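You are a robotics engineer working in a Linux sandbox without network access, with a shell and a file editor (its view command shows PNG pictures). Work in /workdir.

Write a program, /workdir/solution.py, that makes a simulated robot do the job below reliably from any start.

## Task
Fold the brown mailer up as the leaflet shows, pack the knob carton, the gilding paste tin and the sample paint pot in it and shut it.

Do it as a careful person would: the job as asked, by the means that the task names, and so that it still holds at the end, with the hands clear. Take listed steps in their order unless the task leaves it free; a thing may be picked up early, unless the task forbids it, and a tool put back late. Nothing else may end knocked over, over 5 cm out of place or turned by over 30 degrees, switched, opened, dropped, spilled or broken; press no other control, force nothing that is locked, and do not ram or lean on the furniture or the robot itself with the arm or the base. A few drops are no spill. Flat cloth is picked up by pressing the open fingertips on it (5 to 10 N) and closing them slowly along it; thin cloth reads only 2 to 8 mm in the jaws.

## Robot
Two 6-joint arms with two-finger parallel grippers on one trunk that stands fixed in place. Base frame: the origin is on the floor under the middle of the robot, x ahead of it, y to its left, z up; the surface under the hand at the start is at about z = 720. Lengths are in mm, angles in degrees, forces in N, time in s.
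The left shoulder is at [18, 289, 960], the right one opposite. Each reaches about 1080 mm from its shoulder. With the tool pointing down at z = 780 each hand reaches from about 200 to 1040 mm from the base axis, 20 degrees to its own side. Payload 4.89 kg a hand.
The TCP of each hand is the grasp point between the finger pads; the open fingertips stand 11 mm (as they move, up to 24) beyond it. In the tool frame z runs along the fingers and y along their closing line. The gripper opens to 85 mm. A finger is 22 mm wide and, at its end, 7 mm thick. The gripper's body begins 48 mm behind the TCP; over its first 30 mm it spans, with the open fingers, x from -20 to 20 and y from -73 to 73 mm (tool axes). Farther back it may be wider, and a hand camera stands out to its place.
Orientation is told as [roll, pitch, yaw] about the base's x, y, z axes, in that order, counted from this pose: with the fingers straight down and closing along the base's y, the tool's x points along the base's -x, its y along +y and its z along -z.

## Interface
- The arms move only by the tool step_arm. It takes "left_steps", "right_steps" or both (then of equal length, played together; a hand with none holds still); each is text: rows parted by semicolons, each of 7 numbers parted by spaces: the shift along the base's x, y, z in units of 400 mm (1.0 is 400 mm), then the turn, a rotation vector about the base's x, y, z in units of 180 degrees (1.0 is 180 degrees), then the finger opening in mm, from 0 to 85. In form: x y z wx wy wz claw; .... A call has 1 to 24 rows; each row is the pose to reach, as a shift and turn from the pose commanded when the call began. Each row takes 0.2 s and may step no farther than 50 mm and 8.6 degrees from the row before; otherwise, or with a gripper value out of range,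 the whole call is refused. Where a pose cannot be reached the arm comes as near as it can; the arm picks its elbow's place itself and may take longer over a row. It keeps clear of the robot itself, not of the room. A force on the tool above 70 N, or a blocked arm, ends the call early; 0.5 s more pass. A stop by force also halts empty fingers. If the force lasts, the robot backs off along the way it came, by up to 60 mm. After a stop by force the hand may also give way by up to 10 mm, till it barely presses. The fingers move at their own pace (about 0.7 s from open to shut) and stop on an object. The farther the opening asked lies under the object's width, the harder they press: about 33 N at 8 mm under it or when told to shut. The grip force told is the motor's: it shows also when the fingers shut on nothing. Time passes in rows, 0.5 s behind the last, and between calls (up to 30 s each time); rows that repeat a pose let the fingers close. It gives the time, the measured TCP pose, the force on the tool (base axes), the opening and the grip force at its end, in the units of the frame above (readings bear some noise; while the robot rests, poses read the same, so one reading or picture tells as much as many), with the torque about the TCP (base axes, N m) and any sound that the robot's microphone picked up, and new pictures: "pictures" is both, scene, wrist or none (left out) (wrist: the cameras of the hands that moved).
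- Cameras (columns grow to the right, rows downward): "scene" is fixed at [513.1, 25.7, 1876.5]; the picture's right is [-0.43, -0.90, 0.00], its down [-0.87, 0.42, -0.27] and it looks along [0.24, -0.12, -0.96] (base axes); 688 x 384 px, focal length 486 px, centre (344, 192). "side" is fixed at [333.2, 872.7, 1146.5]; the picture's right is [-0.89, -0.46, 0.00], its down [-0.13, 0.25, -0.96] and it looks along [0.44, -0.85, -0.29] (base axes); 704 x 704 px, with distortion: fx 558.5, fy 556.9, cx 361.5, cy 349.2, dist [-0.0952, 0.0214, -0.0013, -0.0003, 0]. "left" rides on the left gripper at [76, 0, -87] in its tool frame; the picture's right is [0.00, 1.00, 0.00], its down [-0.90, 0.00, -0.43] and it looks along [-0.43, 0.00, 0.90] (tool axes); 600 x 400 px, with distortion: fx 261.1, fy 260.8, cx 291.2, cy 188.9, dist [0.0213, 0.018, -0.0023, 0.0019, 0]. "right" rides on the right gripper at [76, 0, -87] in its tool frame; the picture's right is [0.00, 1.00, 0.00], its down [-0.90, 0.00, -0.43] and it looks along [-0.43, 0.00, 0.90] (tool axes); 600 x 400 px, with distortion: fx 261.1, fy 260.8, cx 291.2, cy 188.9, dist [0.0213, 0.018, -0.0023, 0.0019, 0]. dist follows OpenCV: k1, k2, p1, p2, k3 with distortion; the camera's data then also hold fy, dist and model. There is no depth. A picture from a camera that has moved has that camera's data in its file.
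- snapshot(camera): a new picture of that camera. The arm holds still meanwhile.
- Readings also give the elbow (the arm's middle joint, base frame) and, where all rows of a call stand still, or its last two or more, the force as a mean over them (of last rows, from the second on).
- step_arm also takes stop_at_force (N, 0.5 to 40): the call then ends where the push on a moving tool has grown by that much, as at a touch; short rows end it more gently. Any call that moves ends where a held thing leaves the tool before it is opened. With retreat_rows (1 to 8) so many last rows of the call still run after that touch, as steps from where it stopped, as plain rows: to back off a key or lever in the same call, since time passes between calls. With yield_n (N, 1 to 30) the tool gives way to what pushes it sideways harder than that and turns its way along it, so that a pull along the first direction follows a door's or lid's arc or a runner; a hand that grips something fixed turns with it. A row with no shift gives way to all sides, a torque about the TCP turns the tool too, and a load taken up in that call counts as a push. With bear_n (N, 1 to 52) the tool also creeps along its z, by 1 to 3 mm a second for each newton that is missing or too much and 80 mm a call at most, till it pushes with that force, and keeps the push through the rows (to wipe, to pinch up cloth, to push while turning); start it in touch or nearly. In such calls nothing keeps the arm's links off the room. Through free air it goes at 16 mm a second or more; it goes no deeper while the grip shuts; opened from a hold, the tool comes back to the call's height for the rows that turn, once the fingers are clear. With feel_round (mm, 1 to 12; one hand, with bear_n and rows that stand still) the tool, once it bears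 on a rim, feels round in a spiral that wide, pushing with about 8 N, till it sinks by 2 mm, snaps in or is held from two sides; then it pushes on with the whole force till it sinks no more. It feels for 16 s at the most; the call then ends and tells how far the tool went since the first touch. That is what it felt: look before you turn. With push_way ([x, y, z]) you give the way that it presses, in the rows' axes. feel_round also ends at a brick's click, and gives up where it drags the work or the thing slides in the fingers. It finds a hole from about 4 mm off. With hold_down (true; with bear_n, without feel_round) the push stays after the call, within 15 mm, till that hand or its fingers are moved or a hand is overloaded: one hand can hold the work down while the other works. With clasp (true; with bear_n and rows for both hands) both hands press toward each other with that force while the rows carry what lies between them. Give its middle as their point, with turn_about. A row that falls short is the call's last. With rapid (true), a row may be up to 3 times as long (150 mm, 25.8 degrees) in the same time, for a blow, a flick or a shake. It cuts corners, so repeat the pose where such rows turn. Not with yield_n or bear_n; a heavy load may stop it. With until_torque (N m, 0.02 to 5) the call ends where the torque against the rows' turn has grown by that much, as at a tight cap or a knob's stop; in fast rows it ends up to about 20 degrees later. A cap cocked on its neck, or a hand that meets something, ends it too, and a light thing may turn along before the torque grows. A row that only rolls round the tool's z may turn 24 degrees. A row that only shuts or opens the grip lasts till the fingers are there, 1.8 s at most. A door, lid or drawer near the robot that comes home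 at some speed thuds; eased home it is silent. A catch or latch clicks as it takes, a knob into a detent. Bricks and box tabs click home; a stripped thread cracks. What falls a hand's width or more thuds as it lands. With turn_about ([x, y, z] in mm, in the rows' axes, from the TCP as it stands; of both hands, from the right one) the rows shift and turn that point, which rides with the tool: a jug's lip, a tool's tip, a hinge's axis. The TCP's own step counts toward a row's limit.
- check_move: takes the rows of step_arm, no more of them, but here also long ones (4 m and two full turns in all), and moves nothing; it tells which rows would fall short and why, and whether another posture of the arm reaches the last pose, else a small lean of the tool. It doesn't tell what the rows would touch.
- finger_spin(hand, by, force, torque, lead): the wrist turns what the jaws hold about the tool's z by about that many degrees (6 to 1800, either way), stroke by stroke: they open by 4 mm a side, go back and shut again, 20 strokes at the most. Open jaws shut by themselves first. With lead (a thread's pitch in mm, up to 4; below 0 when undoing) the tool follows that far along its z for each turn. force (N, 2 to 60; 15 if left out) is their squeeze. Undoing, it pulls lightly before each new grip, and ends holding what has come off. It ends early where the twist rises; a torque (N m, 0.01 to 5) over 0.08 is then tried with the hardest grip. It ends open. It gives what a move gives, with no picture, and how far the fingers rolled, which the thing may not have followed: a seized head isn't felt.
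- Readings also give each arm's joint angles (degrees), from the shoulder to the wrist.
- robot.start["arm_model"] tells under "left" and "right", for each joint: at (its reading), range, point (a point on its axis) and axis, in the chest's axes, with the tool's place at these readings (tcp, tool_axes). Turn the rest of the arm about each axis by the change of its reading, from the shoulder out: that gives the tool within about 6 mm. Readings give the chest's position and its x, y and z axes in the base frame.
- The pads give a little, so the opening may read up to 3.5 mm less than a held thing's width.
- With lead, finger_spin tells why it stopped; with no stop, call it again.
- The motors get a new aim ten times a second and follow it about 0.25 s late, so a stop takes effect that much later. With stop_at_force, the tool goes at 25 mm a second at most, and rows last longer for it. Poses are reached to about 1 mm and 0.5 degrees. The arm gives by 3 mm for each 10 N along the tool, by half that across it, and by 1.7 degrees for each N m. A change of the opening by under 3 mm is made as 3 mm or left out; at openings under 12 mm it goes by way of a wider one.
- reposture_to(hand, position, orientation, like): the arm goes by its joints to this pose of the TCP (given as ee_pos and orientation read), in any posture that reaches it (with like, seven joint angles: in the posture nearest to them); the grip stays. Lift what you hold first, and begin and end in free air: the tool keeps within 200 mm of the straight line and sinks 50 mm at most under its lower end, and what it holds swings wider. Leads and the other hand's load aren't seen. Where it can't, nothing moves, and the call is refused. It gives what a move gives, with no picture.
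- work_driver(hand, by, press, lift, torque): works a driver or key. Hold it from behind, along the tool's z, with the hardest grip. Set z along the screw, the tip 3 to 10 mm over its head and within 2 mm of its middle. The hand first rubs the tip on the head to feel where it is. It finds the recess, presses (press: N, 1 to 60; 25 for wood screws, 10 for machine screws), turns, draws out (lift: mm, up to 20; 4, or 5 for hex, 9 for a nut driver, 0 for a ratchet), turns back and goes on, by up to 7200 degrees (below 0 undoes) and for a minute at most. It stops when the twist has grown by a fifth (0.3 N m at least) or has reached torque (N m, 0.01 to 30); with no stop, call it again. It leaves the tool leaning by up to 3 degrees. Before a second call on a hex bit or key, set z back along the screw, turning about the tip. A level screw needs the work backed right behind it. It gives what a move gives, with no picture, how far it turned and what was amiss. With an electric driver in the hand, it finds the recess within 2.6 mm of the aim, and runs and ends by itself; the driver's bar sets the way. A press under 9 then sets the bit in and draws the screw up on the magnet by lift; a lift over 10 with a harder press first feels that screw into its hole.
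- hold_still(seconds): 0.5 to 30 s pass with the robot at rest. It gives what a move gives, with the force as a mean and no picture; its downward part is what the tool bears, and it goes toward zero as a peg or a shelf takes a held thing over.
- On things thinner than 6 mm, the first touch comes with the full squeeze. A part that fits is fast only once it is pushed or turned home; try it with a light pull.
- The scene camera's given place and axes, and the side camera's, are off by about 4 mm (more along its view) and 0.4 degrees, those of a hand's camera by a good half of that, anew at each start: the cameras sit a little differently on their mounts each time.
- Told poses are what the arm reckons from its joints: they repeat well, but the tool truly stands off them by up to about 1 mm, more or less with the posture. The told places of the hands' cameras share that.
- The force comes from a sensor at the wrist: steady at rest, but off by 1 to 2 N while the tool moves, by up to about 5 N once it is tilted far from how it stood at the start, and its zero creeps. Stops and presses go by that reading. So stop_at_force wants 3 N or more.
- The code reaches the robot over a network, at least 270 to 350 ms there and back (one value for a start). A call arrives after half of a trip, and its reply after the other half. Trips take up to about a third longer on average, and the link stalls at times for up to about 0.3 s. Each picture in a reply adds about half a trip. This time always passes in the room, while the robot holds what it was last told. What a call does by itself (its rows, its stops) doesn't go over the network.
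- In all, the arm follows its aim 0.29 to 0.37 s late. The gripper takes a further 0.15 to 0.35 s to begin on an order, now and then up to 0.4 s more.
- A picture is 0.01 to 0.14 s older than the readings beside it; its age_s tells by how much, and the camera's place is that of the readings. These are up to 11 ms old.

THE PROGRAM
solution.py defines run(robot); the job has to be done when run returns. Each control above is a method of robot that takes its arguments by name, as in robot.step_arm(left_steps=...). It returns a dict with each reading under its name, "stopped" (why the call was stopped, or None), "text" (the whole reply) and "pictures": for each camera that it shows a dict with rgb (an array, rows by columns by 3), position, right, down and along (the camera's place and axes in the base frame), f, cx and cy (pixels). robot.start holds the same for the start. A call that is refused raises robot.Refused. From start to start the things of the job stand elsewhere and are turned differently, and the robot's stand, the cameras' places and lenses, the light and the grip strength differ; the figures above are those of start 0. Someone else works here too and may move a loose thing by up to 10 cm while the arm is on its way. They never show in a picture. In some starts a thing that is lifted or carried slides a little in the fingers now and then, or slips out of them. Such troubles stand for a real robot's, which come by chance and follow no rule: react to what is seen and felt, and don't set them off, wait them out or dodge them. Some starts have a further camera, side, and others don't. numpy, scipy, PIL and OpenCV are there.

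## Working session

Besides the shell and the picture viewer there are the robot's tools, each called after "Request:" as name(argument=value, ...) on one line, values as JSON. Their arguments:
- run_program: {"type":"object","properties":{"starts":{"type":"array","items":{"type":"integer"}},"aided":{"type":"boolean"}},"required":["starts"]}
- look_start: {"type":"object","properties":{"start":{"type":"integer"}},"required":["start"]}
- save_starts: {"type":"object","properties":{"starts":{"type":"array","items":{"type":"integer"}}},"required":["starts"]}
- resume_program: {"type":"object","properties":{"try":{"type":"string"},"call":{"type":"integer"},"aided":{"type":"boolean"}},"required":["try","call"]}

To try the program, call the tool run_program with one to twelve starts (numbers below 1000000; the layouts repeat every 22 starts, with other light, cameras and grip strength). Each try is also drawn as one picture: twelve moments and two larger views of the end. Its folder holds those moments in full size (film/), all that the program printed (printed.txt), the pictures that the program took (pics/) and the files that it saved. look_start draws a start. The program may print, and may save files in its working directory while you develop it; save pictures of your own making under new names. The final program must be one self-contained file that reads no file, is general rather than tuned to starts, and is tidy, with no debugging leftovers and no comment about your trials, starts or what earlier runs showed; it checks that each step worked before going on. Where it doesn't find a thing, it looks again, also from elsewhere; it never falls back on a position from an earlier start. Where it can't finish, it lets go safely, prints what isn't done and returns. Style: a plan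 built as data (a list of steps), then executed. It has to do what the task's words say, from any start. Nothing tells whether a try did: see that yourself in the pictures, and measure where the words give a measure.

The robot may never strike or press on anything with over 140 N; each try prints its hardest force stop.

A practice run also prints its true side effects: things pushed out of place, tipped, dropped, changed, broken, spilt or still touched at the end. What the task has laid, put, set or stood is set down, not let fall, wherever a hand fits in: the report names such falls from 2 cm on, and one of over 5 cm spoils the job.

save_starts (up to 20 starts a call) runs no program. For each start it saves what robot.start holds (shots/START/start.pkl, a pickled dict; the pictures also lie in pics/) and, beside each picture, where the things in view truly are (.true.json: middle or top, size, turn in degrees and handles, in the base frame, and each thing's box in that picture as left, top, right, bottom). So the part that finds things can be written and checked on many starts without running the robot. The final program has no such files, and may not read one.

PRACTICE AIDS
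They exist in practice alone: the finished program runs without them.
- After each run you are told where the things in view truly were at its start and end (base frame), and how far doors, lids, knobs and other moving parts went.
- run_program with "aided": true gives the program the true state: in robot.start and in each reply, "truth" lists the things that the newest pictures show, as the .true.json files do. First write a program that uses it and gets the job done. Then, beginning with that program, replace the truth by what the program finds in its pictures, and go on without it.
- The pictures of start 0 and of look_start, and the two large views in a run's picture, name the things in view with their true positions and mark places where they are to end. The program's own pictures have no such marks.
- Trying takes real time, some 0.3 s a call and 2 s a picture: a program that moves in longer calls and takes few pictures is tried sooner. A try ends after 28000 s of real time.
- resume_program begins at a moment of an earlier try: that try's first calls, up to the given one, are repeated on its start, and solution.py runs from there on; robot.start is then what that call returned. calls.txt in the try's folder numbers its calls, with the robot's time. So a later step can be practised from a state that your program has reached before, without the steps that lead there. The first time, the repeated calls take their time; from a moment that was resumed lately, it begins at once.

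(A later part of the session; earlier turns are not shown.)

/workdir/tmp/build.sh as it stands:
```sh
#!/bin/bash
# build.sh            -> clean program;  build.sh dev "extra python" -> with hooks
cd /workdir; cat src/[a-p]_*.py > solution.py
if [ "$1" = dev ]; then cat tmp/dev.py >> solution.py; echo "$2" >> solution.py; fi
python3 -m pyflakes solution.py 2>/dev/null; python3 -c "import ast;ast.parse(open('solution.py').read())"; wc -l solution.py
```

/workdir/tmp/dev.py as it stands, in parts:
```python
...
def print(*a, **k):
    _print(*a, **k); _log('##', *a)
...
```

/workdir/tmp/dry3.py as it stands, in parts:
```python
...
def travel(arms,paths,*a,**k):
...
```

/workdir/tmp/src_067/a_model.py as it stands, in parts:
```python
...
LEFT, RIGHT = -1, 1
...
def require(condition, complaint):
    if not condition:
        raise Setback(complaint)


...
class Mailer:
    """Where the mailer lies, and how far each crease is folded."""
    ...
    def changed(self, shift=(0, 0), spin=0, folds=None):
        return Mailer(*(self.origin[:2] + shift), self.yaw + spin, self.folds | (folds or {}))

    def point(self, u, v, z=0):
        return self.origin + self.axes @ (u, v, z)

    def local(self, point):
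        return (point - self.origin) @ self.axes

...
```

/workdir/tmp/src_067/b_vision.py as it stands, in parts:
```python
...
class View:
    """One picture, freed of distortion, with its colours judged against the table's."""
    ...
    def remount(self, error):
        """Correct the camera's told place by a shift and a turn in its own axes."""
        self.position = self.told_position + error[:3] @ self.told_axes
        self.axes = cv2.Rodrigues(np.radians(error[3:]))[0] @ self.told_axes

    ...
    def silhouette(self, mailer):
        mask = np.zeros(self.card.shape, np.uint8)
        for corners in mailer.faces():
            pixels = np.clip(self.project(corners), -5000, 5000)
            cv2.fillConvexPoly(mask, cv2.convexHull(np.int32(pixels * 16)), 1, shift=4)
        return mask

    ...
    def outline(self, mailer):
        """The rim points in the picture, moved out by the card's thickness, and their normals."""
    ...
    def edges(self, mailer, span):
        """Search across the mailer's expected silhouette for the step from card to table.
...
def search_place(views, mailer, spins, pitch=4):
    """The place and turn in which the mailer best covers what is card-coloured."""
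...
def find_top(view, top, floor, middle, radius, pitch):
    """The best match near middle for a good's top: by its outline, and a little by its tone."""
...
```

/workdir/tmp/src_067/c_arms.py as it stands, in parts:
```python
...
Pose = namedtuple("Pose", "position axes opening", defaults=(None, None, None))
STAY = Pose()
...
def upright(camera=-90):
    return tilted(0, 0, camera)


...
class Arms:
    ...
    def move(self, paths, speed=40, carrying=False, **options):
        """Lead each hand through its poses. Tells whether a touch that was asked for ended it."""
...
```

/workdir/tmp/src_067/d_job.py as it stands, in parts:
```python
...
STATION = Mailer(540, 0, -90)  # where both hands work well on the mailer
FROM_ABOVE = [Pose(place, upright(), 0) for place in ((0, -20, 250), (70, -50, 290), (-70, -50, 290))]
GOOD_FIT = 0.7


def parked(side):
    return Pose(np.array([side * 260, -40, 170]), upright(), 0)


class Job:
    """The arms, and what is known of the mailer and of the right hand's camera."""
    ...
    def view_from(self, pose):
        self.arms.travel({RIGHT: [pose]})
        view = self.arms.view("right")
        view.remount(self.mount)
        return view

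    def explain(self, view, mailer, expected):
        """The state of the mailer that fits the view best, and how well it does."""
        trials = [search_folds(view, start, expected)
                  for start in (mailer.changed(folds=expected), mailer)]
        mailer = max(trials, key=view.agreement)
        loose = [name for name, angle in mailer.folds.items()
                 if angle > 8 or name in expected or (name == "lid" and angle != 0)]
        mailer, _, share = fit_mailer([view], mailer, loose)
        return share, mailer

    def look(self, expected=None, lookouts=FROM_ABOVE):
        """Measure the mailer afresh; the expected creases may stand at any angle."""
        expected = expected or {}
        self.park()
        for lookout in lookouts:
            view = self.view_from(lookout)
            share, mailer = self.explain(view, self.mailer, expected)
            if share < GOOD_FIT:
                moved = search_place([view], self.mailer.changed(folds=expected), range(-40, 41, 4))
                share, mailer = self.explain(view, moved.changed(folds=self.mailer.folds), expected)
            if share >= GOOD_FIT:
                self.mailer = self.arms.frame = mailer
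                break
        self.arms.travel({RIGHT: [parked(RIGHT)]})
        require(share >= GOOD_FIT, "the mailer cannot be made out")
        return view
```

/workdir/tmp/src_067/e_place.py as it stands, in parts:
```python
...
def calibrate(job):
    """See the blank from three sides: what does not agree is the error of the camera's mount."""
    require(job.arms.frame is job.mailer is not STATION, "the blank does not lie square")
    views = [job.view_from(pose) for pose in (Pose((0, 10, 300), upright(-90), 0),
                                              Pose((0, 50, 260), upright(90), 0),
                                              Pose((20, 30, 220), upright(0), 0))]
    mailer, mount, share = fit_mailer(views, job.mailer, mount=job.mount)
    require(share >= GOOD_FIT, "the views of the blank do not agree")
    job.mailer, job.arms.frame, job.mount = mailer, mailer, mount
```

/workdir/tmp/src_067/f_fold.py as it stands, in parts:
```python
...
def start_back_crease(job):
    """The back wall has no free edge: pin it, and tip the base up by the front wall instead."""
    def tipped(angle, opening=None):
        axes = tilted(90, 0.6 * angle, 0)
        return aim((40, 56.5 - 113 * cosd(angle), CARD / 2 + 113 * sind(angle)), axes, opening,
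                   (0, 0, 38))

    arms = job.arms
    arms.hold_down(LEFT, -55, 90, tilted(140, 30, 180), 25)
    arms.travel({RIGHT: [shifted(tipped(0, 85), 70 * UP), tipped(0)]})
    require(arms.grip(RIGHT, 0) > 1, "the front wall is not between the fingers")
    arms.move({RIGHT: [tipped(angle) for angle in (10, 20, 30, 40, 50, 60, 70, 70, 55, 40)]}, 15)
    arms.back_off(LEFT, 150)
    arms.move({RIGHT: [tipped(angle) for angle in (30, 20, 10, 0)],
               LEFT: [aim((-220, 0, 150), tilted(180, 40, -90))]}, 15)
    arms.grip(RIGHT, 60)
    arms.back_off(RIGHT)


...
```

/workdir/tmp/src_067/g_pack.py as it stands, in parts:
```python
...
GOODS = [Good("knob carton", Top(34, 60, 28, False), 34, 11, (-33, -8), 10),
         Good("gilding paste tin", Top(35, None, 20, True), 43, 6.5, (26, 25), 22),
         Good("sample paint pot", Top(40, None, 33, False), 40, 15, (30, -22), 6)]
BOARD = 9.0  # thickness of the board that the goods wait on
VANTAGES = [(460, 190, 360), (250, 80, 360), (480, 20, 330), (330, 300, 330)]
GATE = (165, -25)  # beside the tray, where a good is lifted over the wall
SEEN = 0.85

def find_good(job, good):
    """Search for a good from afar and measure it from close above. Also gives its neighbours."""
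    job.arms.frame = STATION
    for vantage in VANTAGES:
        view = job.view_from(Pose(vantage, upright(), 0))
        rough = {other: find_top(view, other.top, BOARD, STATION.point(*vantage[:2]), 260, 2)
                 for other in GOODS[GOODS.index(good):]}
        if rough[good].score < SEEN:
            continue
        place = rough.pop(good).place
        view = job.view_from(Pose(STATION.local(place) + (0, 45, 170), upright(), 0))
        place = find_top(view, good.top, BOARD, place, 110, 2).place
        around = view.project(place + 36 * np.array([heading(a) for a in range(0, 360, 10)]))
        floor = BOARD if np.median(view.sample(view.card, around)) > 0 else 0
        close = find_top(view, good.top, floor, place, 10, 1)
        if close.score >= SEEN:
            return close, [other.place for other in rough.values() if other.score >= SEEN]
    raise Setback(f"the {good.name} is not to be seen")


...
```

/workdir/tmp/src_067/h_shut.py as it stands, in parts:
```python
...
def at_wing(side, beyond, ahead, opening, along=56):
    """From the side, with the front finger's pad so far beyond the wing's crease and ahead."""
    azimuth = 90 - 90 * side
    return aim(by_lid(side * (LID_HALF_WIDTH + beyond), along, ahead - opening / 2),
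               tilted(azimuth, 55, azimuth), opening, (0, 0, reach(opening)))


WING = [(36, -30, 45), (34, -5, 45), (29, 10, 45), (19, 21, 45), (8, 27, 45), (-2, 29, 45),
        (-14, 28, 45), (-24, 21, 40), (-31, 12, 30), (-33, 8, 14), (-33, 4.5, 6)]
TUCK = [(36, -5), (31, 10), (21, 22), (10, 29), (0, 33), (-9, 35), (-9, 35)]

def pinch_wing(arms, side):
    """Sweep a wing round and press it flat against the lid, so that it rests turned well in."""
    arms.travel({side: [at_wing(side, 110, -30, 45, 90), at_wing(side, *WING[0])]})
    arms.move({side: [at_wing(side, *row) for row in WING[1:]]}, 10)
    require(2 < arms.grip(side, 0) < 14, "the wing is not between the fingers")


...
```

View /workdir/tmp/v.png

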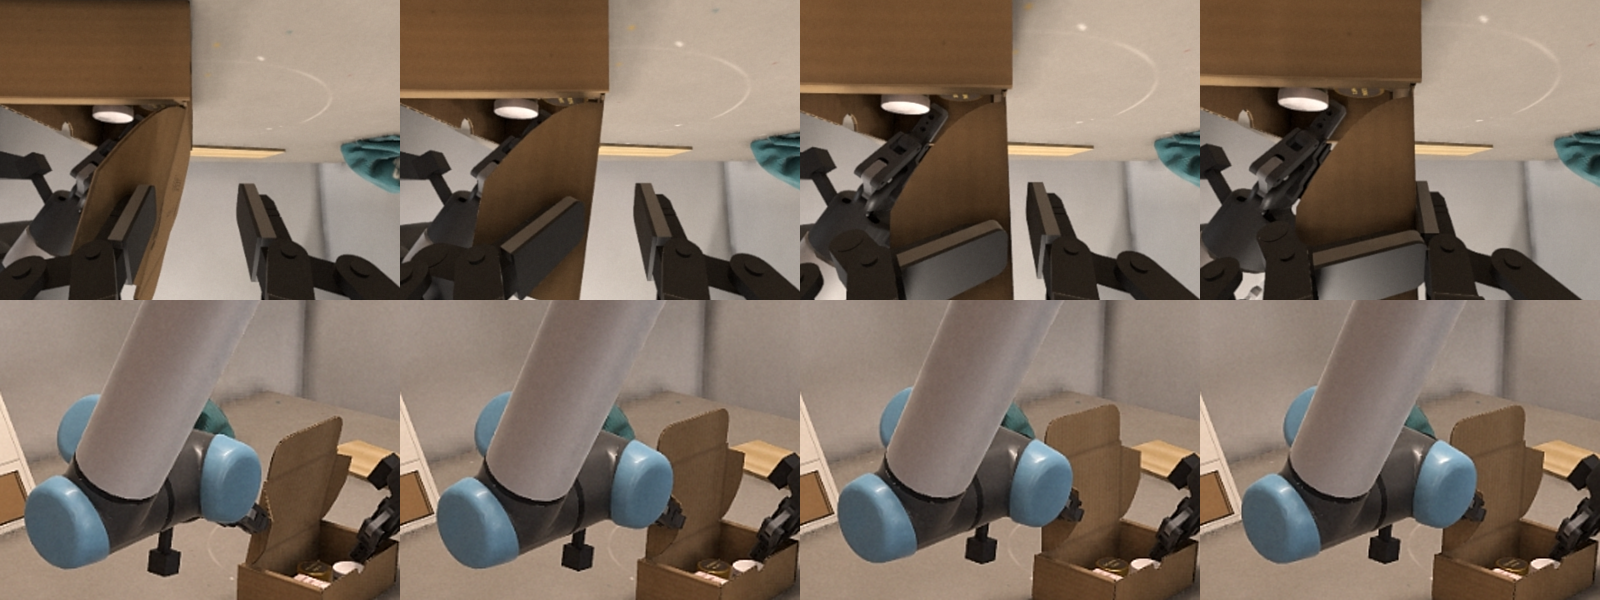

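```bash
cd /workdir && cat > tmp/sub.py <<'E'
def sub(f,a,b):
    f='/workdir/src/'+f; s=open(f).read(); assert s.count(a)==1,(f,a,s.count(a)); open(f,'w').write(s.replace(a,b))
E
python3 - <<'E'
import sys; sys.path.insert(0,'tmp'); from sub import sub
sub('h_shut.py','''WING = [(36, -30, 45), (34, -5, 45), (29, 10, 45), (19, 21, 45), (8, 27, 45), (-2, 29, 45),
        (-14, 28, 45), (-24, 21, 40), (-31, 12, 30), (-33, 8, 14), (-33, 4.5, 6)]
TUCK =''','''# Fingertip paths: beyond the crease, ahead of the lid, and for the pinch the opening.
WING_SWEEP = [(37, -22), (36, 0), (32, 16), (22, 28), (10, 35), (-2, 36), (-13, 34), (-13, 34)]
WING_PINCH = [(25, 29, 45), (-2, 29, 45), (-14, 28, 45), (-24, 21, 40), (-31, 12, 30),
              (-33, 8, 14), (-33, 4.5, 6)]
TUCK =''')
sub('h_shut.py','''    """Sweep a wing round and press it flat against the lid, so that it rests turned well in."""
    arms.travel({side: [at_wing(side, 110, -30, 45, 90), at_wing(side, *WING[0])]})
    arms.move({side: [at_wing(side, *row) for row in WING[1:]]}, 10)
''','''    """Sweep a wing round, then press it flat against the lid, so that it rests turned well in."""
    arms.travel({side: [at_wing(side, 110, -22, 0, 90), at_wing(side, *WING_SWEEP[0], 0)]})
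    arms.move({side: [at_wing(side, *row, 0) for row in WING_SWEEP[1:]]}, 10)
    arms.travel({side: [at_wing(side, 45, 20, 0), at_wing(side, 50, 29, 45), STAY, STAY]}, 20)
    arms.move({side: [at_wing(side, *row) for row in WING_PINCH]}, 10)
''')
sub('g_pack.py','''VANTAGES = [(460, 190, 360), (250, 80, 360), (480, 20, 330), (330, 300, 330)]''','''VANTAGES = [(470, 230, 390), (270, 170, 360), (480, 20, 330), (330, 320, 330), (150, -60, 340)]''')
sub('g_pack.py','SEEN = 0.85','SEEN = 0.93')
sub('g_pack.py','''        view = job.view_from(Pose(vantage, upright(), 0))
        rough = {other: find_top(view, other.top, BOARD, STATION.point(*vantage[:2]), 260, 2)''','''        view = job.view_from(Pose(vantage, upright(), 0))
        view.clear &= view.silhouette(job.mailer) == 0
        rough = {other: find_top(view, other.top, BOARD, STATION.point(*vantage[:2]), 290, 2)''')
sub('g_pack.py','''        view = job.view_from(Pose(STATION.local(place) + (0, 45, 170), upright(), 0))
''','''        height = 170 if abs(job.mailer.local(place)[0]) > 160 else 260
        view = job.view_from(Pose(STATION.local(place) + (0, 45, height), upright(), 0))
        view.clear &= view.silhouette(job.mailer) == 0
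''')
sub('f_fold.py','''    arms.move({RIGHT: [tipped(angle) for angle in (10, 20, 30, 40, 50, 60, 70, 70, 55, 40)]}, 15)
''','''    arms.move({RIGHT: [tipped(angle) for angle in (10, 20, 30, 40, 50, 60, 70, 70, 55, 40)]}, 15,
              carrying=True)
''')
sub('d_job.py','''                share, mailer = self.explain(view, moved.changed(folds=self.mailer.folds), expected)
''','''                folded = {name: angle for name, angle in self.mailer.folds.items() if angle > 8}
                share, mailer = self.explain(view, moved.changed(folds=self.mailer.folds),
                                             folded | expected)
''')
E
cat tmp/f101.py | head -20; cat tmp/dry3.py | head -50
```

```text
import sys,glob,json,pickle,numpy as np,cv2
G={}; exec(''.join(open(f).read() for f in sorted(glob.glob('/workdir/src/[a-p]_*.py'))),G); globals().update(G)
np.set_printoptions(suppress=True,precision=2)
def load(f,op=None):
    P=json.load(open(f+'.json')); P['rgb']=cv2.imread(f+'.png')[...,::-1]; return View(P,op)
d=sys.argv[1]
vs=[load(d+'/pics/000_scene'),load(d+'/pics/000_right',85),load(d+'/pics/000_left',85)]
m=search_place(vs,STATION,range(0,360,4)); print(m.origin,m.yaw,STATION.local(m.origin),wrap(m.yaw-STATION.yaw))
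out=[]
for n in sys.argv[2:]:
    v=load(d+'/pics/'+n,0)
    f,_,s=fit_mailer([v],m); print(n,STATION.local(f.origin),wrap(f.yaw-STATION.yaw),s)
    im=np.ascontiguousarray(v.rgb[...,::-1]).astype(np.uint8)
    im=cv2.resize(im,None,fx=2,fy=2)
    for p in v.outline(f)[0]: cv2.circle(im,tuple(int(x*2+0.5) for x in p),1,(0,0,255),-1)
    out.append(im)
    f,mo,s=fit_mailer([v],m,mount=np.zeros(6)); print(n,STATION.local(f.origin),wrap(f.yaw-STATION.yaw),s,mo)
cv2.imwrite('tmp/m.png',np.vstack(out))
import sys; sys.path.insert(0,'tmp')
from dry2 import *
ab=lambda n:{'tuck':'tf'}.get(n,''.join(w[0] for w in n.replace('wing','lid wing').split()))
m=M2(0); job=Job(m); S=G['STATION']; job.mailer=job.arms.frame=S.changed(); job.arms.travel({-1:[G['parked'](-1)]}); job.arms.travel({1:[Pose((0,0,300),G['upright'](),0)]})
def look(job,expected=None,lookouts=G['FROM_ABOVE']):
    job.mailer=job.mailer.changed(folds=expected or {}); job.park(); job.arms.travel({1:[lookouts[0]]}); job.arms.travel({1:[G['parked'](1)]})
Job.look=look
class V:
    card=None
    def project(s,p): return p
    def sample(s,*a): return [1]
Job.view_from=lambda job,pose:(job.arms.travel({1:[pose]}),V())[1]
TR=truth(int(sys.argv[2]) if len(sys.argv)>2 else 0)
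def top(view,top,floor,*a):
    t=TR[[g.name for g in G['GOODS'] if g.top==top][0]]; return G['Sighting'](1,np.array([*t['centre'][:2],729.]),t['yaw']+90)
G['find_top']=top
class B: inv=staticmethod(lambda p:S.local(p))
tr=G['Arms'].travel
def travel(arms,paths,*a,**k):
    n0=len(m.log); tr(arms,paths,*a,**k); worst={}
    A={ab(n):v for n,v in job.mailer.folds.items()}
    for n,l in m.log[n0:]:
        for side in paths:
            (p,R),g,q=l[G['HAND'][side]]; Sp,H=panel.spheres(B,p,R,g)
            for k_,(d,i) in panel.dist(Sp,A).items():
                if d<4 and d<worst.get((side,k_),(99,))[0]: worst[side,k_]=(round(d),tuple(S.local(p).round()),tuple(H[i,:3].round()))
    if worst: print('   travel',m.n,{k:(v[0],[int(x) for x in v[1]],[int(x) for x in v[2]]) for k,v in worst.items()})
G['Arms'].travel=travel
for i,step in enumerate(G['PLAN'][1:],1):
    if i<int(sys.argv[1]):
        if step.check.__class__.__name__=='function': job.mailer=job.mailer.changed(folds=step.check.__closure__[0].cell_contents)
        continue
    print(step.title,'t=%.0f n=%d'%(m.t,m.n)); step.action(job); step.check(job)
print(m.t,m.n)
```

```bash
cd /workdir && cat > tmp/off.py <<'E'
import sys,glob,json,pickle,numpy as np,cv2,time
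G={}; exec(''.join(open(f).read() for f in sorted(glob.glob('/workdir/src/[a-p]_*.py'))),G); globals().update(G)
np.set_printoptions(suppress=True,precision=2)
def load(f,op=0,mount=None):
    P=json.load(open(f+'.json')); P['rgb']=cv2.imread(f+'.png')[...,::-1]; v=View(P,op)
    if mount is not None: v.remount(np.array(mount))
    return v
def state(d,n):
    o,yaw,folds,mount=pickle.load(open('/workdir/runs/%s/state_%03d.pkl'%(d,n),'rb')); return Mailer(o[0],o[1],yaw,folds),mount
def fake_look(view,mailer,expected):
    job=Job.__new__(Job); job.mailer=mailer
    class A:
        def travel(s,*a): pass
    job.arms=A(); job.park=lambda:None; job.view_from=lambda p:view; sh=[]
    ex=job.explain
    def e(*a):
        r=ex(*a); sh.append(round(r[0],2)); return r
    job.explain=e
    try: job.look(expected,[0])
    except Setback as s: sh.append('fail')
    return job.mailer,sh
def fs(m): return ' '.join('%s=%.0f'%(''.join(w[0] for w in n.split()),a) for n,a in m.folds.items() if abs(a)>1.5)
def draw(v,m):
    im=cv2.resize(np.ascontiguousarray(v.rgb[...,::-1]).astype(np.uint8),None,fx=2,fy=2)
    i,f,a,n=v.edges(m,2)
    for p in v.outline(m)[0]: cv2.circle(im,tuple(int(x*2+0.5) for x in p),1,(0,0,255),-1)
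    for p in f: cv2.circle(im,tuple(int(x*2+0.5) for x in p),1,(0,255,0),-1)
    return im
E
python3 - <<'E'
import sys; sys.path.insert(0,'tmp'); from off import *
d='067_start122'; print(sorted(glob.glob('runs/'+d+'/state*'))[:8])
m,mount=state(d,67)
for n in ('083','085','087','103'):
    v=load('runs/%s/pics/%s_right'%(d,n),0,mount); t=time.time(); r,sh=fake_look(v,m,{'back wall':28}); print(n,sh,r.origin,r.yaw,fs(r),time.time()-t)
v=load('runs/%s/pics/083_right'%d,0,mount); r,sh=fake_look(v,m,{'back wall':28})
cv2.imwrite('tmp/v.png',np.vstack([draw(v,r)[40:580],cv2.cvtColor(cv2.resize(np.uint8((v.card+1)*127),None,fx=2,fy=2),cv2.COLOR_GRAY2BGR)[40:580]])[:,100:1100])
E
```

```text
['runs/067_start122/state_003.pkl', 'runs/067_start122/state_014.pkl', 'runs/067_start122/state_024.pkl', 'runs/067_start122/state_030.pkl', 'runs/067_start122/state_048.pkl', 'runs/067_start122/state_067.pkl', 'runs/067_start122/state_080.pkl', 'runs/067_start122/state_094.pkl']
083 [np.float64(0.68), np.float64(0.69), 'fail'] [540.07  -3.75 720.  ] -89.66516987390506 fw=71 0.35115599632263184
085 [np.float64(0.7), np.float64(0.68), 'fail'] [540.07  -3.75 720.  ] -89.66516987390506 fw=71 0.35204625129699707
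087 [np.float64(0.67), np.float64(0.67), 'fail'] [540.07  -3.75 720.  ] -89.66516987390506 fw=71 0.34825634956359863
103 [np.float64(0.56), np.float64(0.7)] [514.58  -6.47 720.  ] -93.26331757738365 fw=60 0.347430944442749
```

View /workdir/tmp/v.png

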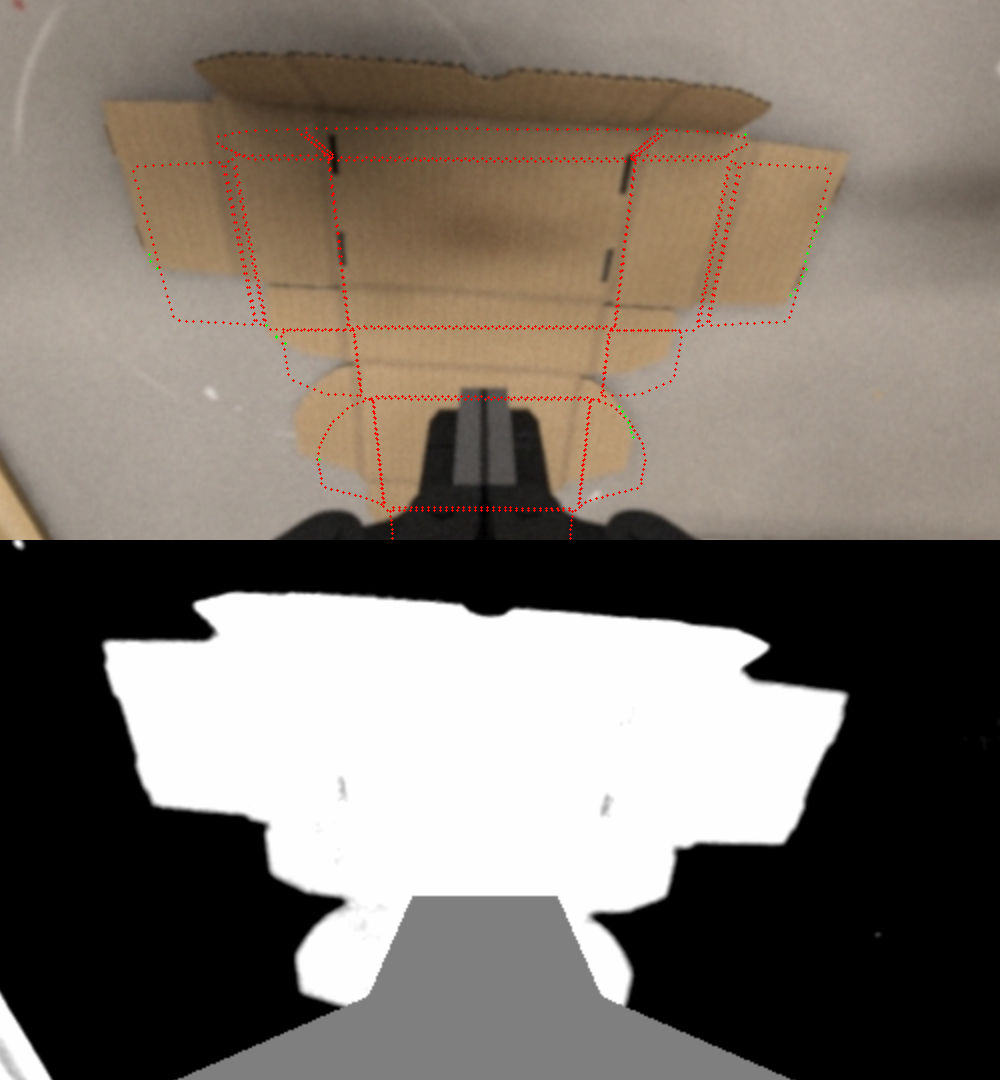

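```bash
cd /workdir && python3 - <<'E'
import sys; sys.path.insert(0,'tmp'); from sub import sub
s=open('src/d_job.py').read()
i=s.index('        for lookout in lookouts:')
s=s[:i]+'''        folded = {name: angle for name, angle in self.mailer.folds.items() if angle > 8}
        fits = []
        for lookout in lookouts:
            view = self.view_from(lookout)
            fits.append(self.explain(view, self.mailer, expected))
            if fits[-1].share < GOOD_FIT:
                moved = search_place([view], self.mailer.changed(folds=expected), range(-40, 41, 4))
                moved = moved.changed(folds=self.mailer.folds)
                fits += [self.explain(view, moved, names) for names in (expected, folded | expected)]
            best = max(fits, key=lambda fit: fit.share)
            if best.share >= GOOD_FIT:
                break
        self.arms.travel({RIGHT: [parked(RIGHT)]})
        require(best.share >= FAIR_FIT, "the mailer cannot be made out")
        self.mailer = self.arms.frame = best.mailer
        return view
'''
open('src/d_job.py','w').write(s)
sub('d_job.py','GOOD_FIT = 0.7\n','GOOD_FIT, FAIR_FIT = 0.75, 0.6\nFit = namedtuple("Fit", "share mailer")\n')
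sub('d_job.py','        return share, mailer\n','        return Fit(share, mailer)\n')
E
sed -i 's/share >= GOOD_FIT, "the views/share >= FAIR_FIT, "the views/' src/e_place.py; grep -n "_FIT" src/*.py | cut -c1-110
python3 - <<'E'
import sys; sys.path.insert(0,'tmp'); from off import *
d='067_start122'; m,mount=state(d,67)
for n in ('083','085','087','103'):
    v=load('runs/%s/pics/%s_right'%(d,n),0,mount); t=time.time(); r,sh=fake_look(v,m,{'back wall':28}); print(n,sh,r.origin,r.yaw,fs(r),time.time()-t)
d='067_start118'; m,mount=state(d,242)
for n in ('276','291','293','295','297','299'):
    v=load('runs/%s/pics/%s_right'%(d,n),0,mount); v.clear&=v.silhouette(m)==0; t=time.time()
    c=v.position+(76,0,0)
    print(n,STATION.local(c),[(round(float(s.score),2),s.place[:2]) for s in [find_top(v,g.top,9,c,290,2) for g in GOODS]],round(time.time()-t,1))
E
sed -i 's/    def sample(s,\*a): return \[1\]/    def sample(s,*a): return [1]\n    clear=True\n    def silhouette(s,m): return 0/' tmp/dry3.py; python3 tmp/dry3.py 10 2>&1 | grep -v "low': 7[01]" | cut -c1-250 | tail -30
```

```text
src/d_job.py:7:GOOD_FIT, FAIR_FIT = 0.75, 0.6
src/d_job.py:57:            if fits[-1].share < GOOD_FIT:
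src/d_job.py:62:            if best.share >= GOOD_FIT:
src/d_job.py:65:        require(best.share >= FAIR_FIT, "the mailer cannot be made out")
src/e_place.py:23:        if share < GOOD_FIT:
src/e_place.py:26:        if share >= GOOD_FIT:
src/e_place.py:127:    require(share >= FAIR_FIT, "the views of the blank do not agree")
083 [np.float64(0.68), np.float64(0.69), np.float64(0.69)] [514.48  -6.6  720.  ] -93.27258056690093 fw=67 0.45496511459350586
085 [np.float64(0.7), np.float64(0.68), np.float64(0.68)] [514.19  -8.   720.  ] -92.95121672011577 fw=68 0.4540085792541504
087 [np.float64(0.67), np.float64(0.67), np.float64(0.67)] [514.24  -6.27 720.  ] -93.26866147620815 fw=69 0.4752631187438965
103 [np.float64(0.56), np.float64(0.71), np.float64(0.7)] [514.62  -6.48 720.  ] -93.26141867943346 fw=60 0.4715404510498047
276 [457.92 192.57 451.41] [(0.58, array([ 692.57, -451.92])), (0.28, array([ 962.57, -299.92])), (0.57, array([ 972.57, -269.92]))] 1.0
291 [458.96 190.93 450.52] [(0.6, array([ 988.93, -268.96])), (0.3, array([ 962.93, -298.96])), (0.57, array([ 970.93, -270.96]))] 1.0
293 [249.16  81.43 450.72] [(0.6, array([ 697.43, -425.16])), (0.29, array([ 893.43, -487.16])), (0.92, array([ 887.43, -485.16]))] 1.0
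295 [479.16  21.43 421.22] [(0.51, array([ 679.43, -515.16])), (0.25, array([ 681.43, -529.16])), (0.39, array([ 677.43, -525.16]))] 1.0
297 [329.96 300.83 421.32] [(0.65, array([ 890.83, -431.96])), (0.68, array([ 892.83, -489.96])), (1.16, array([ 888.83, -483.96]))] 1.0
299 [481.52 394.23 269.52] [(0.67, array([ 896.23, -443.52])), (0.66, array([ 986.23, -367.52])), (1.18, array([ 890.23, -483.52]))] 1.0
pack the knob carton t=5 n=2
   travel 13 {(1, 'riw'): (-3, [140, -27, 107], [0, -24, 9])}
pack the gilding paste tin t=42 n=16
   travel 27 {(1, 'riw'): (-1, [119, -16, 101], [5, -33, 11])}
pack the sample paint pot t=77 n=30
   travel 41 {(1, 'riw'): (3, [143, -27, 111], [-8, -26, 14])}
fold the lid's wings and tuck t=111 n=44
   travel 45 {(1, 'row'): (-3, [90, -12, 44], [8, -22, 20]), (1, 'riw'): (2, [90, -12, 44], [8, -44, -28])}
   travel 55 {(1, 'riw'): (-1, [125, -39, 111], [5, -31, 11])}
shut the lid t=183 n=71
   travel 73 {(-1, 'l'): (-17, [-15, 90, 42], [-55, 0, -110]), (-1, 'tf'): (-20, [-15, 90, 42], [-55, 0, -110]), (-1, 'llw'): (-6, [-15, 90, 42], [-8, -56, -64]), (-1, 'bw'): (-4, [-15, 90, 42], [-5, -8, 14])}
   travel 81 {(-1, 'bw'): (2, [-15, 101, 69], [0, -4, 21]), (-1, 'l'): (-15, [-15, 101, 69], [-18, -24, -78]), (-1, 'tf'): (-9, [-15, 101, 69], [-18, -24, -95]), (-1, 'llw'): (-6, [-15, 122, 97], [-8, -56, -64])}
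226.29999999999987 85
```

```bash
cd /workdir && tmp/build.sh dev "TRIES=4"
```

```text
1422 solution.py
```

Request:
run_program(starts=[121,123,124,125,126,127,128,129,130,131,132,133], aided=true)

```text
start 121: the program ran to its end; ended at 840 s after 316 calls; force stops 0; side effects: none; picture: runs/069_start121/film.png
truly, at the start (base frame, mm): brown mailer middle [791.0, -100.0, 721.0], turned 37.0 degrees; knob carton middle [647.0, -441.0, 743.0], turned -100.0 degrees; brown mailer inside top [788.0, -97.0, 723.0], turned 37.0 degrees; gilding paste tin middle [731.0, -455.0, 739.0], turned -100.0 degrees; sample paint pot middle [815.0, -469.0, 745.0], turned -100.0 degrees; brown mailer tuck flap middle [642.0, 101.0, 721.0], turned to -0.0 degrees (shut 90.0, open 0.0); brown mailer lid middle [690.0, 36.0, 721.0], turned to -0.0 degrees (shut 90.0, open 0.0); brown mailer left lid wing middle [606.0, -24.0, 721.0], turned to 0.0 degrees (shut 90.0, open 0.0); brown mailer right lid wing middle [772.0, 99.0, 721.0], turned to 0.0 degrees (shut 90.0, open 0.0); brown mailer back wall middle [740.0, -31.0, 721.0], turned to -0.0 degrees (shut 90.0, open 0.0); brown mailer left back ear middle [648.0, -101.0, 721.0], turned to 0.0 degrees (shut 90.0, open 0.0); brown mailer right back ear middle [833.0, 36.0, 721.0], turned to 0.0 degrees (shut 90.0, open 0.0); order board middle [731.0, -455.0, 724.0], turned -100.0 degrees; brown mailer left outer wall middle [692.0, -173.0, 721.0], turned to -0.0 degrees (shut 90.0, open 0.0); brown mailer left wall top middle [666.0, -192.0, 721.0], turned to 0.0 degrees (shut 90.0, open 0.0); brown mailer right outer wall middle [889.0, -27.0, 721.0], turned to -0.0 degrees (shut 90.0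, open 0.0)
truly, at the end (base frame, mm): brown mailer middle [545.0, -14.0, 721.0], turned -89.0 degrees; knob carton middle [538.0, 19.0, 737.0], turned -90.0 degrees; brown mailer inside top [549.0, -14.0, 723.0], turned -89.0 degrees; gilding paste tin middle [570.0, -41.0, 733.0], turned -90.0 degrees; sample paint pot middle [523.0, -46.0, 740.0], turned -97.0 degrees; brown mailer left wall top middle [544.0, 76.0, 780.0], turned to 88.1 degrees (shut 90.0, open 0.0); brown mailer right wall top middle [546.0, -105.0, 779.0], turned to 92.0 degrees (shut 90.0, open 0.0); brown mailer left outer wall middle [544.0, 79.0, 751.0], turned to 89.5 degrees (shut 90.0, open 0.0); brown mailer left front ear middle [512.0, 75.0, 749.0], turned to 89.5 degrees (shut 90.0, open 0.0); brown mailer right outer wall middle [547.0, -108.0, 751.0], turned to 89.5 degrees (shut 90.0, open 0.0); brown mailer left inner wall middle [544.0, 72.0, 751.0], turned to 91.2 degrees (shut 90.0, open 0.0); brown mailer right front ear middle [515.0, -105.0, 749.0], turned to 89.5 degrees (shut 90.0, open 0.0); brown mailer left lid wing middle [545.0, 63.0, 756.0], turned to 103.3 degrees (shut 90.0, open 0.0); brown mailer right inner wall middle [546.0, -101.0, 751.0], turned to 87.3 degrees (shut 90.0, open 0.0); brown mailer left back ear middle [575.0, 76.0, 749.0], turned to 89.5 degrees (shut 90.0, open 0.0); brown mailer right lid wing middle [547.0, -92.0, 756.0], turned to 101.9 degrees (shut 90.0, open 0.0)
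truly, parts that move: brown mailer tuck flap turns from 90 (shut) to 0 (open) degrees: -0 at the start, -0 to 115.4 on the way, 88.1 at the end; brown mailer lid turns from 90 (shut) to 0 (open) degrees: -0 at the start, -1.7 to 91.5 on the way, 91.5 at the end; brown mailer left lid wing turns from 90 (shut) to 0 (open) degrees: 0 at the start, -2.8 to 172 on the way, 103.3 at the end; brown mailer right lid wing turns from 90 (shut) to 0 (open) degrees: 0 at the start, -0.6 to 172 on the way, 101.9 at the end; brown mailer back wall turns from 90 (shut) to 0 (open) degrees: -0 at the start, -0 to 92.4 on the way, 90.9 at the end; brown mailer left back ear turns from 90 (shut) to 0 (open) degrees: 0 at the start, -1.4 to 162.6 on the way, 89.5 at the end; brown mailer right back ear turns from 90 (shut) to 0 (open) degrees: 0 at the start, -0.1 to 161.2 on the way, 89.5 at the end; brown mailer left outer wall turns from 90 (shut) to 0 (open) degrees: -0 at the start, -0.1 to 92.1 on the way, 89.5 at the end
lay the blank square
fold the front wall up
start the back wall's crease
fold the back wall up
fold the right ears in
fold the left ears in
raise the right flap
raise the left flap
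roll the left wall in
roll the right wall in
pack the knob carton
pack the gilding paste tin
pack the sample paint pot
  setback: the sample paint pot is not between the fingers
  check failed: the sample paint pot is not in the tray
pack the sample paint pot
fold the lid's wings and tuck
shut the lid
The mailer is folded, packed and shut.
sim 840 real 1211 calls 316

start 123: the program ran to its end; ended at 979 s after 356 calls; force stops 1, the hardest at 70 N; side effects: none; picture: runs/069_start123/film.png
truly, at the start (base frame, mm): brown mailer middle [748.0, -110.0, 721.0], turned -109.0 degrees; knob carton middle [753.0, -454.0, 743.0], turned 171.0 degrees; brown mailer inside top [752.0, -111.0, 723.0], turned -109.0 degrees; gilding paste tin middle [739.0, -538.0, 739.0], turned 171.0 degrees; sample paint pot middle [726.0, -622.0, 745.0], turned 171.0 degrees; order board middle [739.0, -538.0, 724.0], turned 171.0 degrees; brown mailer front wall middle [668.0, -82.0, 721.0], turned to 0.0 degrees (shut 90.0, open 0.0); brown mailer left front ear middle [707.0, 26.0, 721.0], turned to -0.0 degrees (shut 90.0, open 0.0); brown mailer right front ear middle [631.0, -190.0, 721.0], turned to -0.0 degrees (shut 90.0, open 0.0); brown mailer left outer wall middle [789.0, 5.0, 721.0], turned to -0.0 degrees (shut 90.0, open 0.0); brown mailer left wall top middle [800.0, 36.0, 721.0], turned to 0.0 degrees (shut 90.0, open 0.0); brown mailer right outer wall middle [707.0, -226.0, 721.0], turned to -0.0 degrees (shut 90.0, open 0.0); brown mailer right inner wall middle [686.0, -286.0, 721.0], turned to 0.0 degrees (shut 90.0, open 0.0); brown mailer left inner wall middle [810.0, 66.0, 721.0], turned to 0.0 degrees (shut 90.0, open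 0.0); brown mailer right wall top middle [697.0, -256.0, 721.0], turned to 0.0 degrees (shut 90.0, open 0.0); brown mailer back wall middle [829.0, -139.0, 721.0], turned to -0.0 degrees (shut 90.0, open 0.0)
truly, at the end (base frame, mm): brown mailer middle [548.0, 8.0, 721.0], turned -91.0 degrees; knob carton middle [538.0, 41.0, 737.0], turned 90.0 degrees; brown mailer inside top [552.0, 8.0, 723.0], turned -91.0 degrees; gilding paste tin middle [575.0, -20.0, 733.0], turned 89.0 degrees; sample paint pot middle [525.0, -23.0, 740.0], turned 169.0 degrees; brown mailer left wall top middle [549.0, 98.0, 780.0], turned to 85.5 degrees (shut 90.0, open 0.0); brown mailer right wall top middle [547.0, -82.0, 779.0], turned to 91.4 degrees (shut 90.0, open 0.0); brown mailer left outer wall middle [549.0, 101.0, 751.0], turned to 89.5 degrees (shut 90.0, open 0.0); brown mailer left front ear middle [517.0, 98.0, 749.0], turned to 89.5 degrees (shut 90.0, open 0.0); brown mailer right front ear middle [515.0, -82.0, 749.0], turned to 89.5 degrees (shut 90.0, open 0.0); brown mailer right outer wall middle [547.0, -86.0, 751.0], turned to 89.5 degrees (shut 90.0, open 0.0); brown mailer left inner wall middle [549.0, 94.0, 752.0], turned to 93.8 degrees (shut 90.0, open 0.0); brown mailer right inner wall middle [547.0, -79.0, 751.0], turned to 87.8 degrees (shut 90.0, open 0.0); brown mailer left lid wing middle [550.0, 85.0, 756.0], turned to 103.3 degrees (shut 90.0, open 0.0); brown mailer left back ear middle [580.0, 98.0, 749.0], turned to 89.5 degrees (shut 90.0, open 0.0); brown mailer right lid wing middle [548.0, -70.0, 756.0], turned to 101.8 degrees (shut 90.0, open 0.0)
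truly, parts that move: brown mailer front wall turns from 90 (shut) to 0 (open) degrees: 0 at the start, 0 to 133.6 on the way, 89.3 at the end; brown mailer left front ear turns from 90 (shut) to 0 (open) degrees: -0 at the start, -0 to 164 on the way, 89.5 at the end; brown mailer right front ear turns from 90 (shut) to 0 (open) degrees: -0 at the start, -0 to 163.5 on the way, 89.5 at the end; brown mailer left outer wall turns from 90 (shut) to 0 (open) degrees: -0 at the start, -0.1 to 90.9 on the way, 89.5 at the end; brown mailer left wall top turns from 90 (shut) to 0 (open) degrees: 0 at the start, -0.2 to 87.8 on the way, 85.5 at the end; brown mailer right outer wall turns from 90 (shut) to 0 (open) degrees: -0 at the start, -0 to 92 on the way, 89.5 at the end; brown mailer right inner wall turns from 90 (shut) to 0 (open) degrees: 0 at the start, 0 to 103.9 on the way, 87.8 at the end; brown mailer left inner wall turns from 90 (shut) to 0 (open) degrees: 0 at the start, 0 to 119.7 on the way, 93.8 at the end
lay the blank square
fold the front wall up
start the back wall's crease
fold the back wall up
fold the right ears in
fold the left ears in
raise the right flap
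raise the left flap
roll the left wall in
  setback: a hand was stopped: stopped in row 22 (left hand): the force on the tool passed its limit at 70 N (the readings are from after the stop); the commanded pose is now the measured one
  check failed: not folded far enough: left outer wall, front wall, back wall
roll the left wall in
  check failed: not folded far enough: left outer wall, front wall, back wall
roll the left wall in
  check failed: not folded far enough: left outer wall, front wall, back wall
roll the left wall in
roll the right wall in
pack the knob carton
pack the gilding paste tin
pack the sample paint pot
  setback: the sample paint pot is not between the fingers
  check failed: the sample paint pot is not in the tray
pack the sample paint pot
fold the lid's wings and tuck
shut the lid
The mailer is folded, packed and shut.
sim 979 real 1384 calls 356

start 124: the program ran to its end; ended at 798 s after 309 calls; force stops 0; side effects: none; picture: runs/069_start124/film.png
truly, at the start (base frame, mm): brown mailer middle [703.0, -149.0, 721.0], turned -75.0 degrees; knob carton middle [825.0, -472.0, 743.0], turned 92.0 degrees; brown mailer inside top [707.0, -148.0, 723.0], turned -75.0 degrees; gilding paste tin middle [740.0, -474.0, 739.0], turned 92.0 degrees; sample paint pot middle [655.0, -476.0, 745.0], turned 92.0 degrees; brown mailer left wall top middle [663.0, 1.0, 721.0], turned to 0.0 degrees (shut 90.0, open 0.0); brown mailer left outer wall middle [672.0, -31.0, 721.0], turned to -0.0 degrees (shut 90.0, open 0.0); brown mailer left inner wall middle [655.0, 31.0, 721.0], turned to 0.0 degrees (shut 90.0, open 0.0); brown mailer left front ear middle [592.0, -60.0, 721.0], turned to -0.0 degrees (shut 90.0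, open 0.0); brown mailer left back ear middle [755.0, -16.0, 721.0], turned to 0.0 degrees (shut 90.0, open 0.0); brown mailer front wall middle [621.0, -171.0, 721.0], turned to 0.0 degrees (shut 90.0, open 0.0); brown mailer back wall middle [786.0, -127.0, 721.0], turned to -0.0 degrees (shut 90.0, open 0.0); brown mailer left lid wing middle [841.0, -5.0, 721.0], turned to 0.0 degrees (shut 90.0, open 0.0); brown mailer right front ear middle [651.0, -282.0, 721.0], turned to -0.0 degrees (shut 90.0, open 0.0); order board middle [740.0, -474.0, 724.0], turned 92.0 degrees; brown mailer lid middle [867.0, -105.0, 721.0], turned to -0.0 degrees (shut 90.0, open 0.0)
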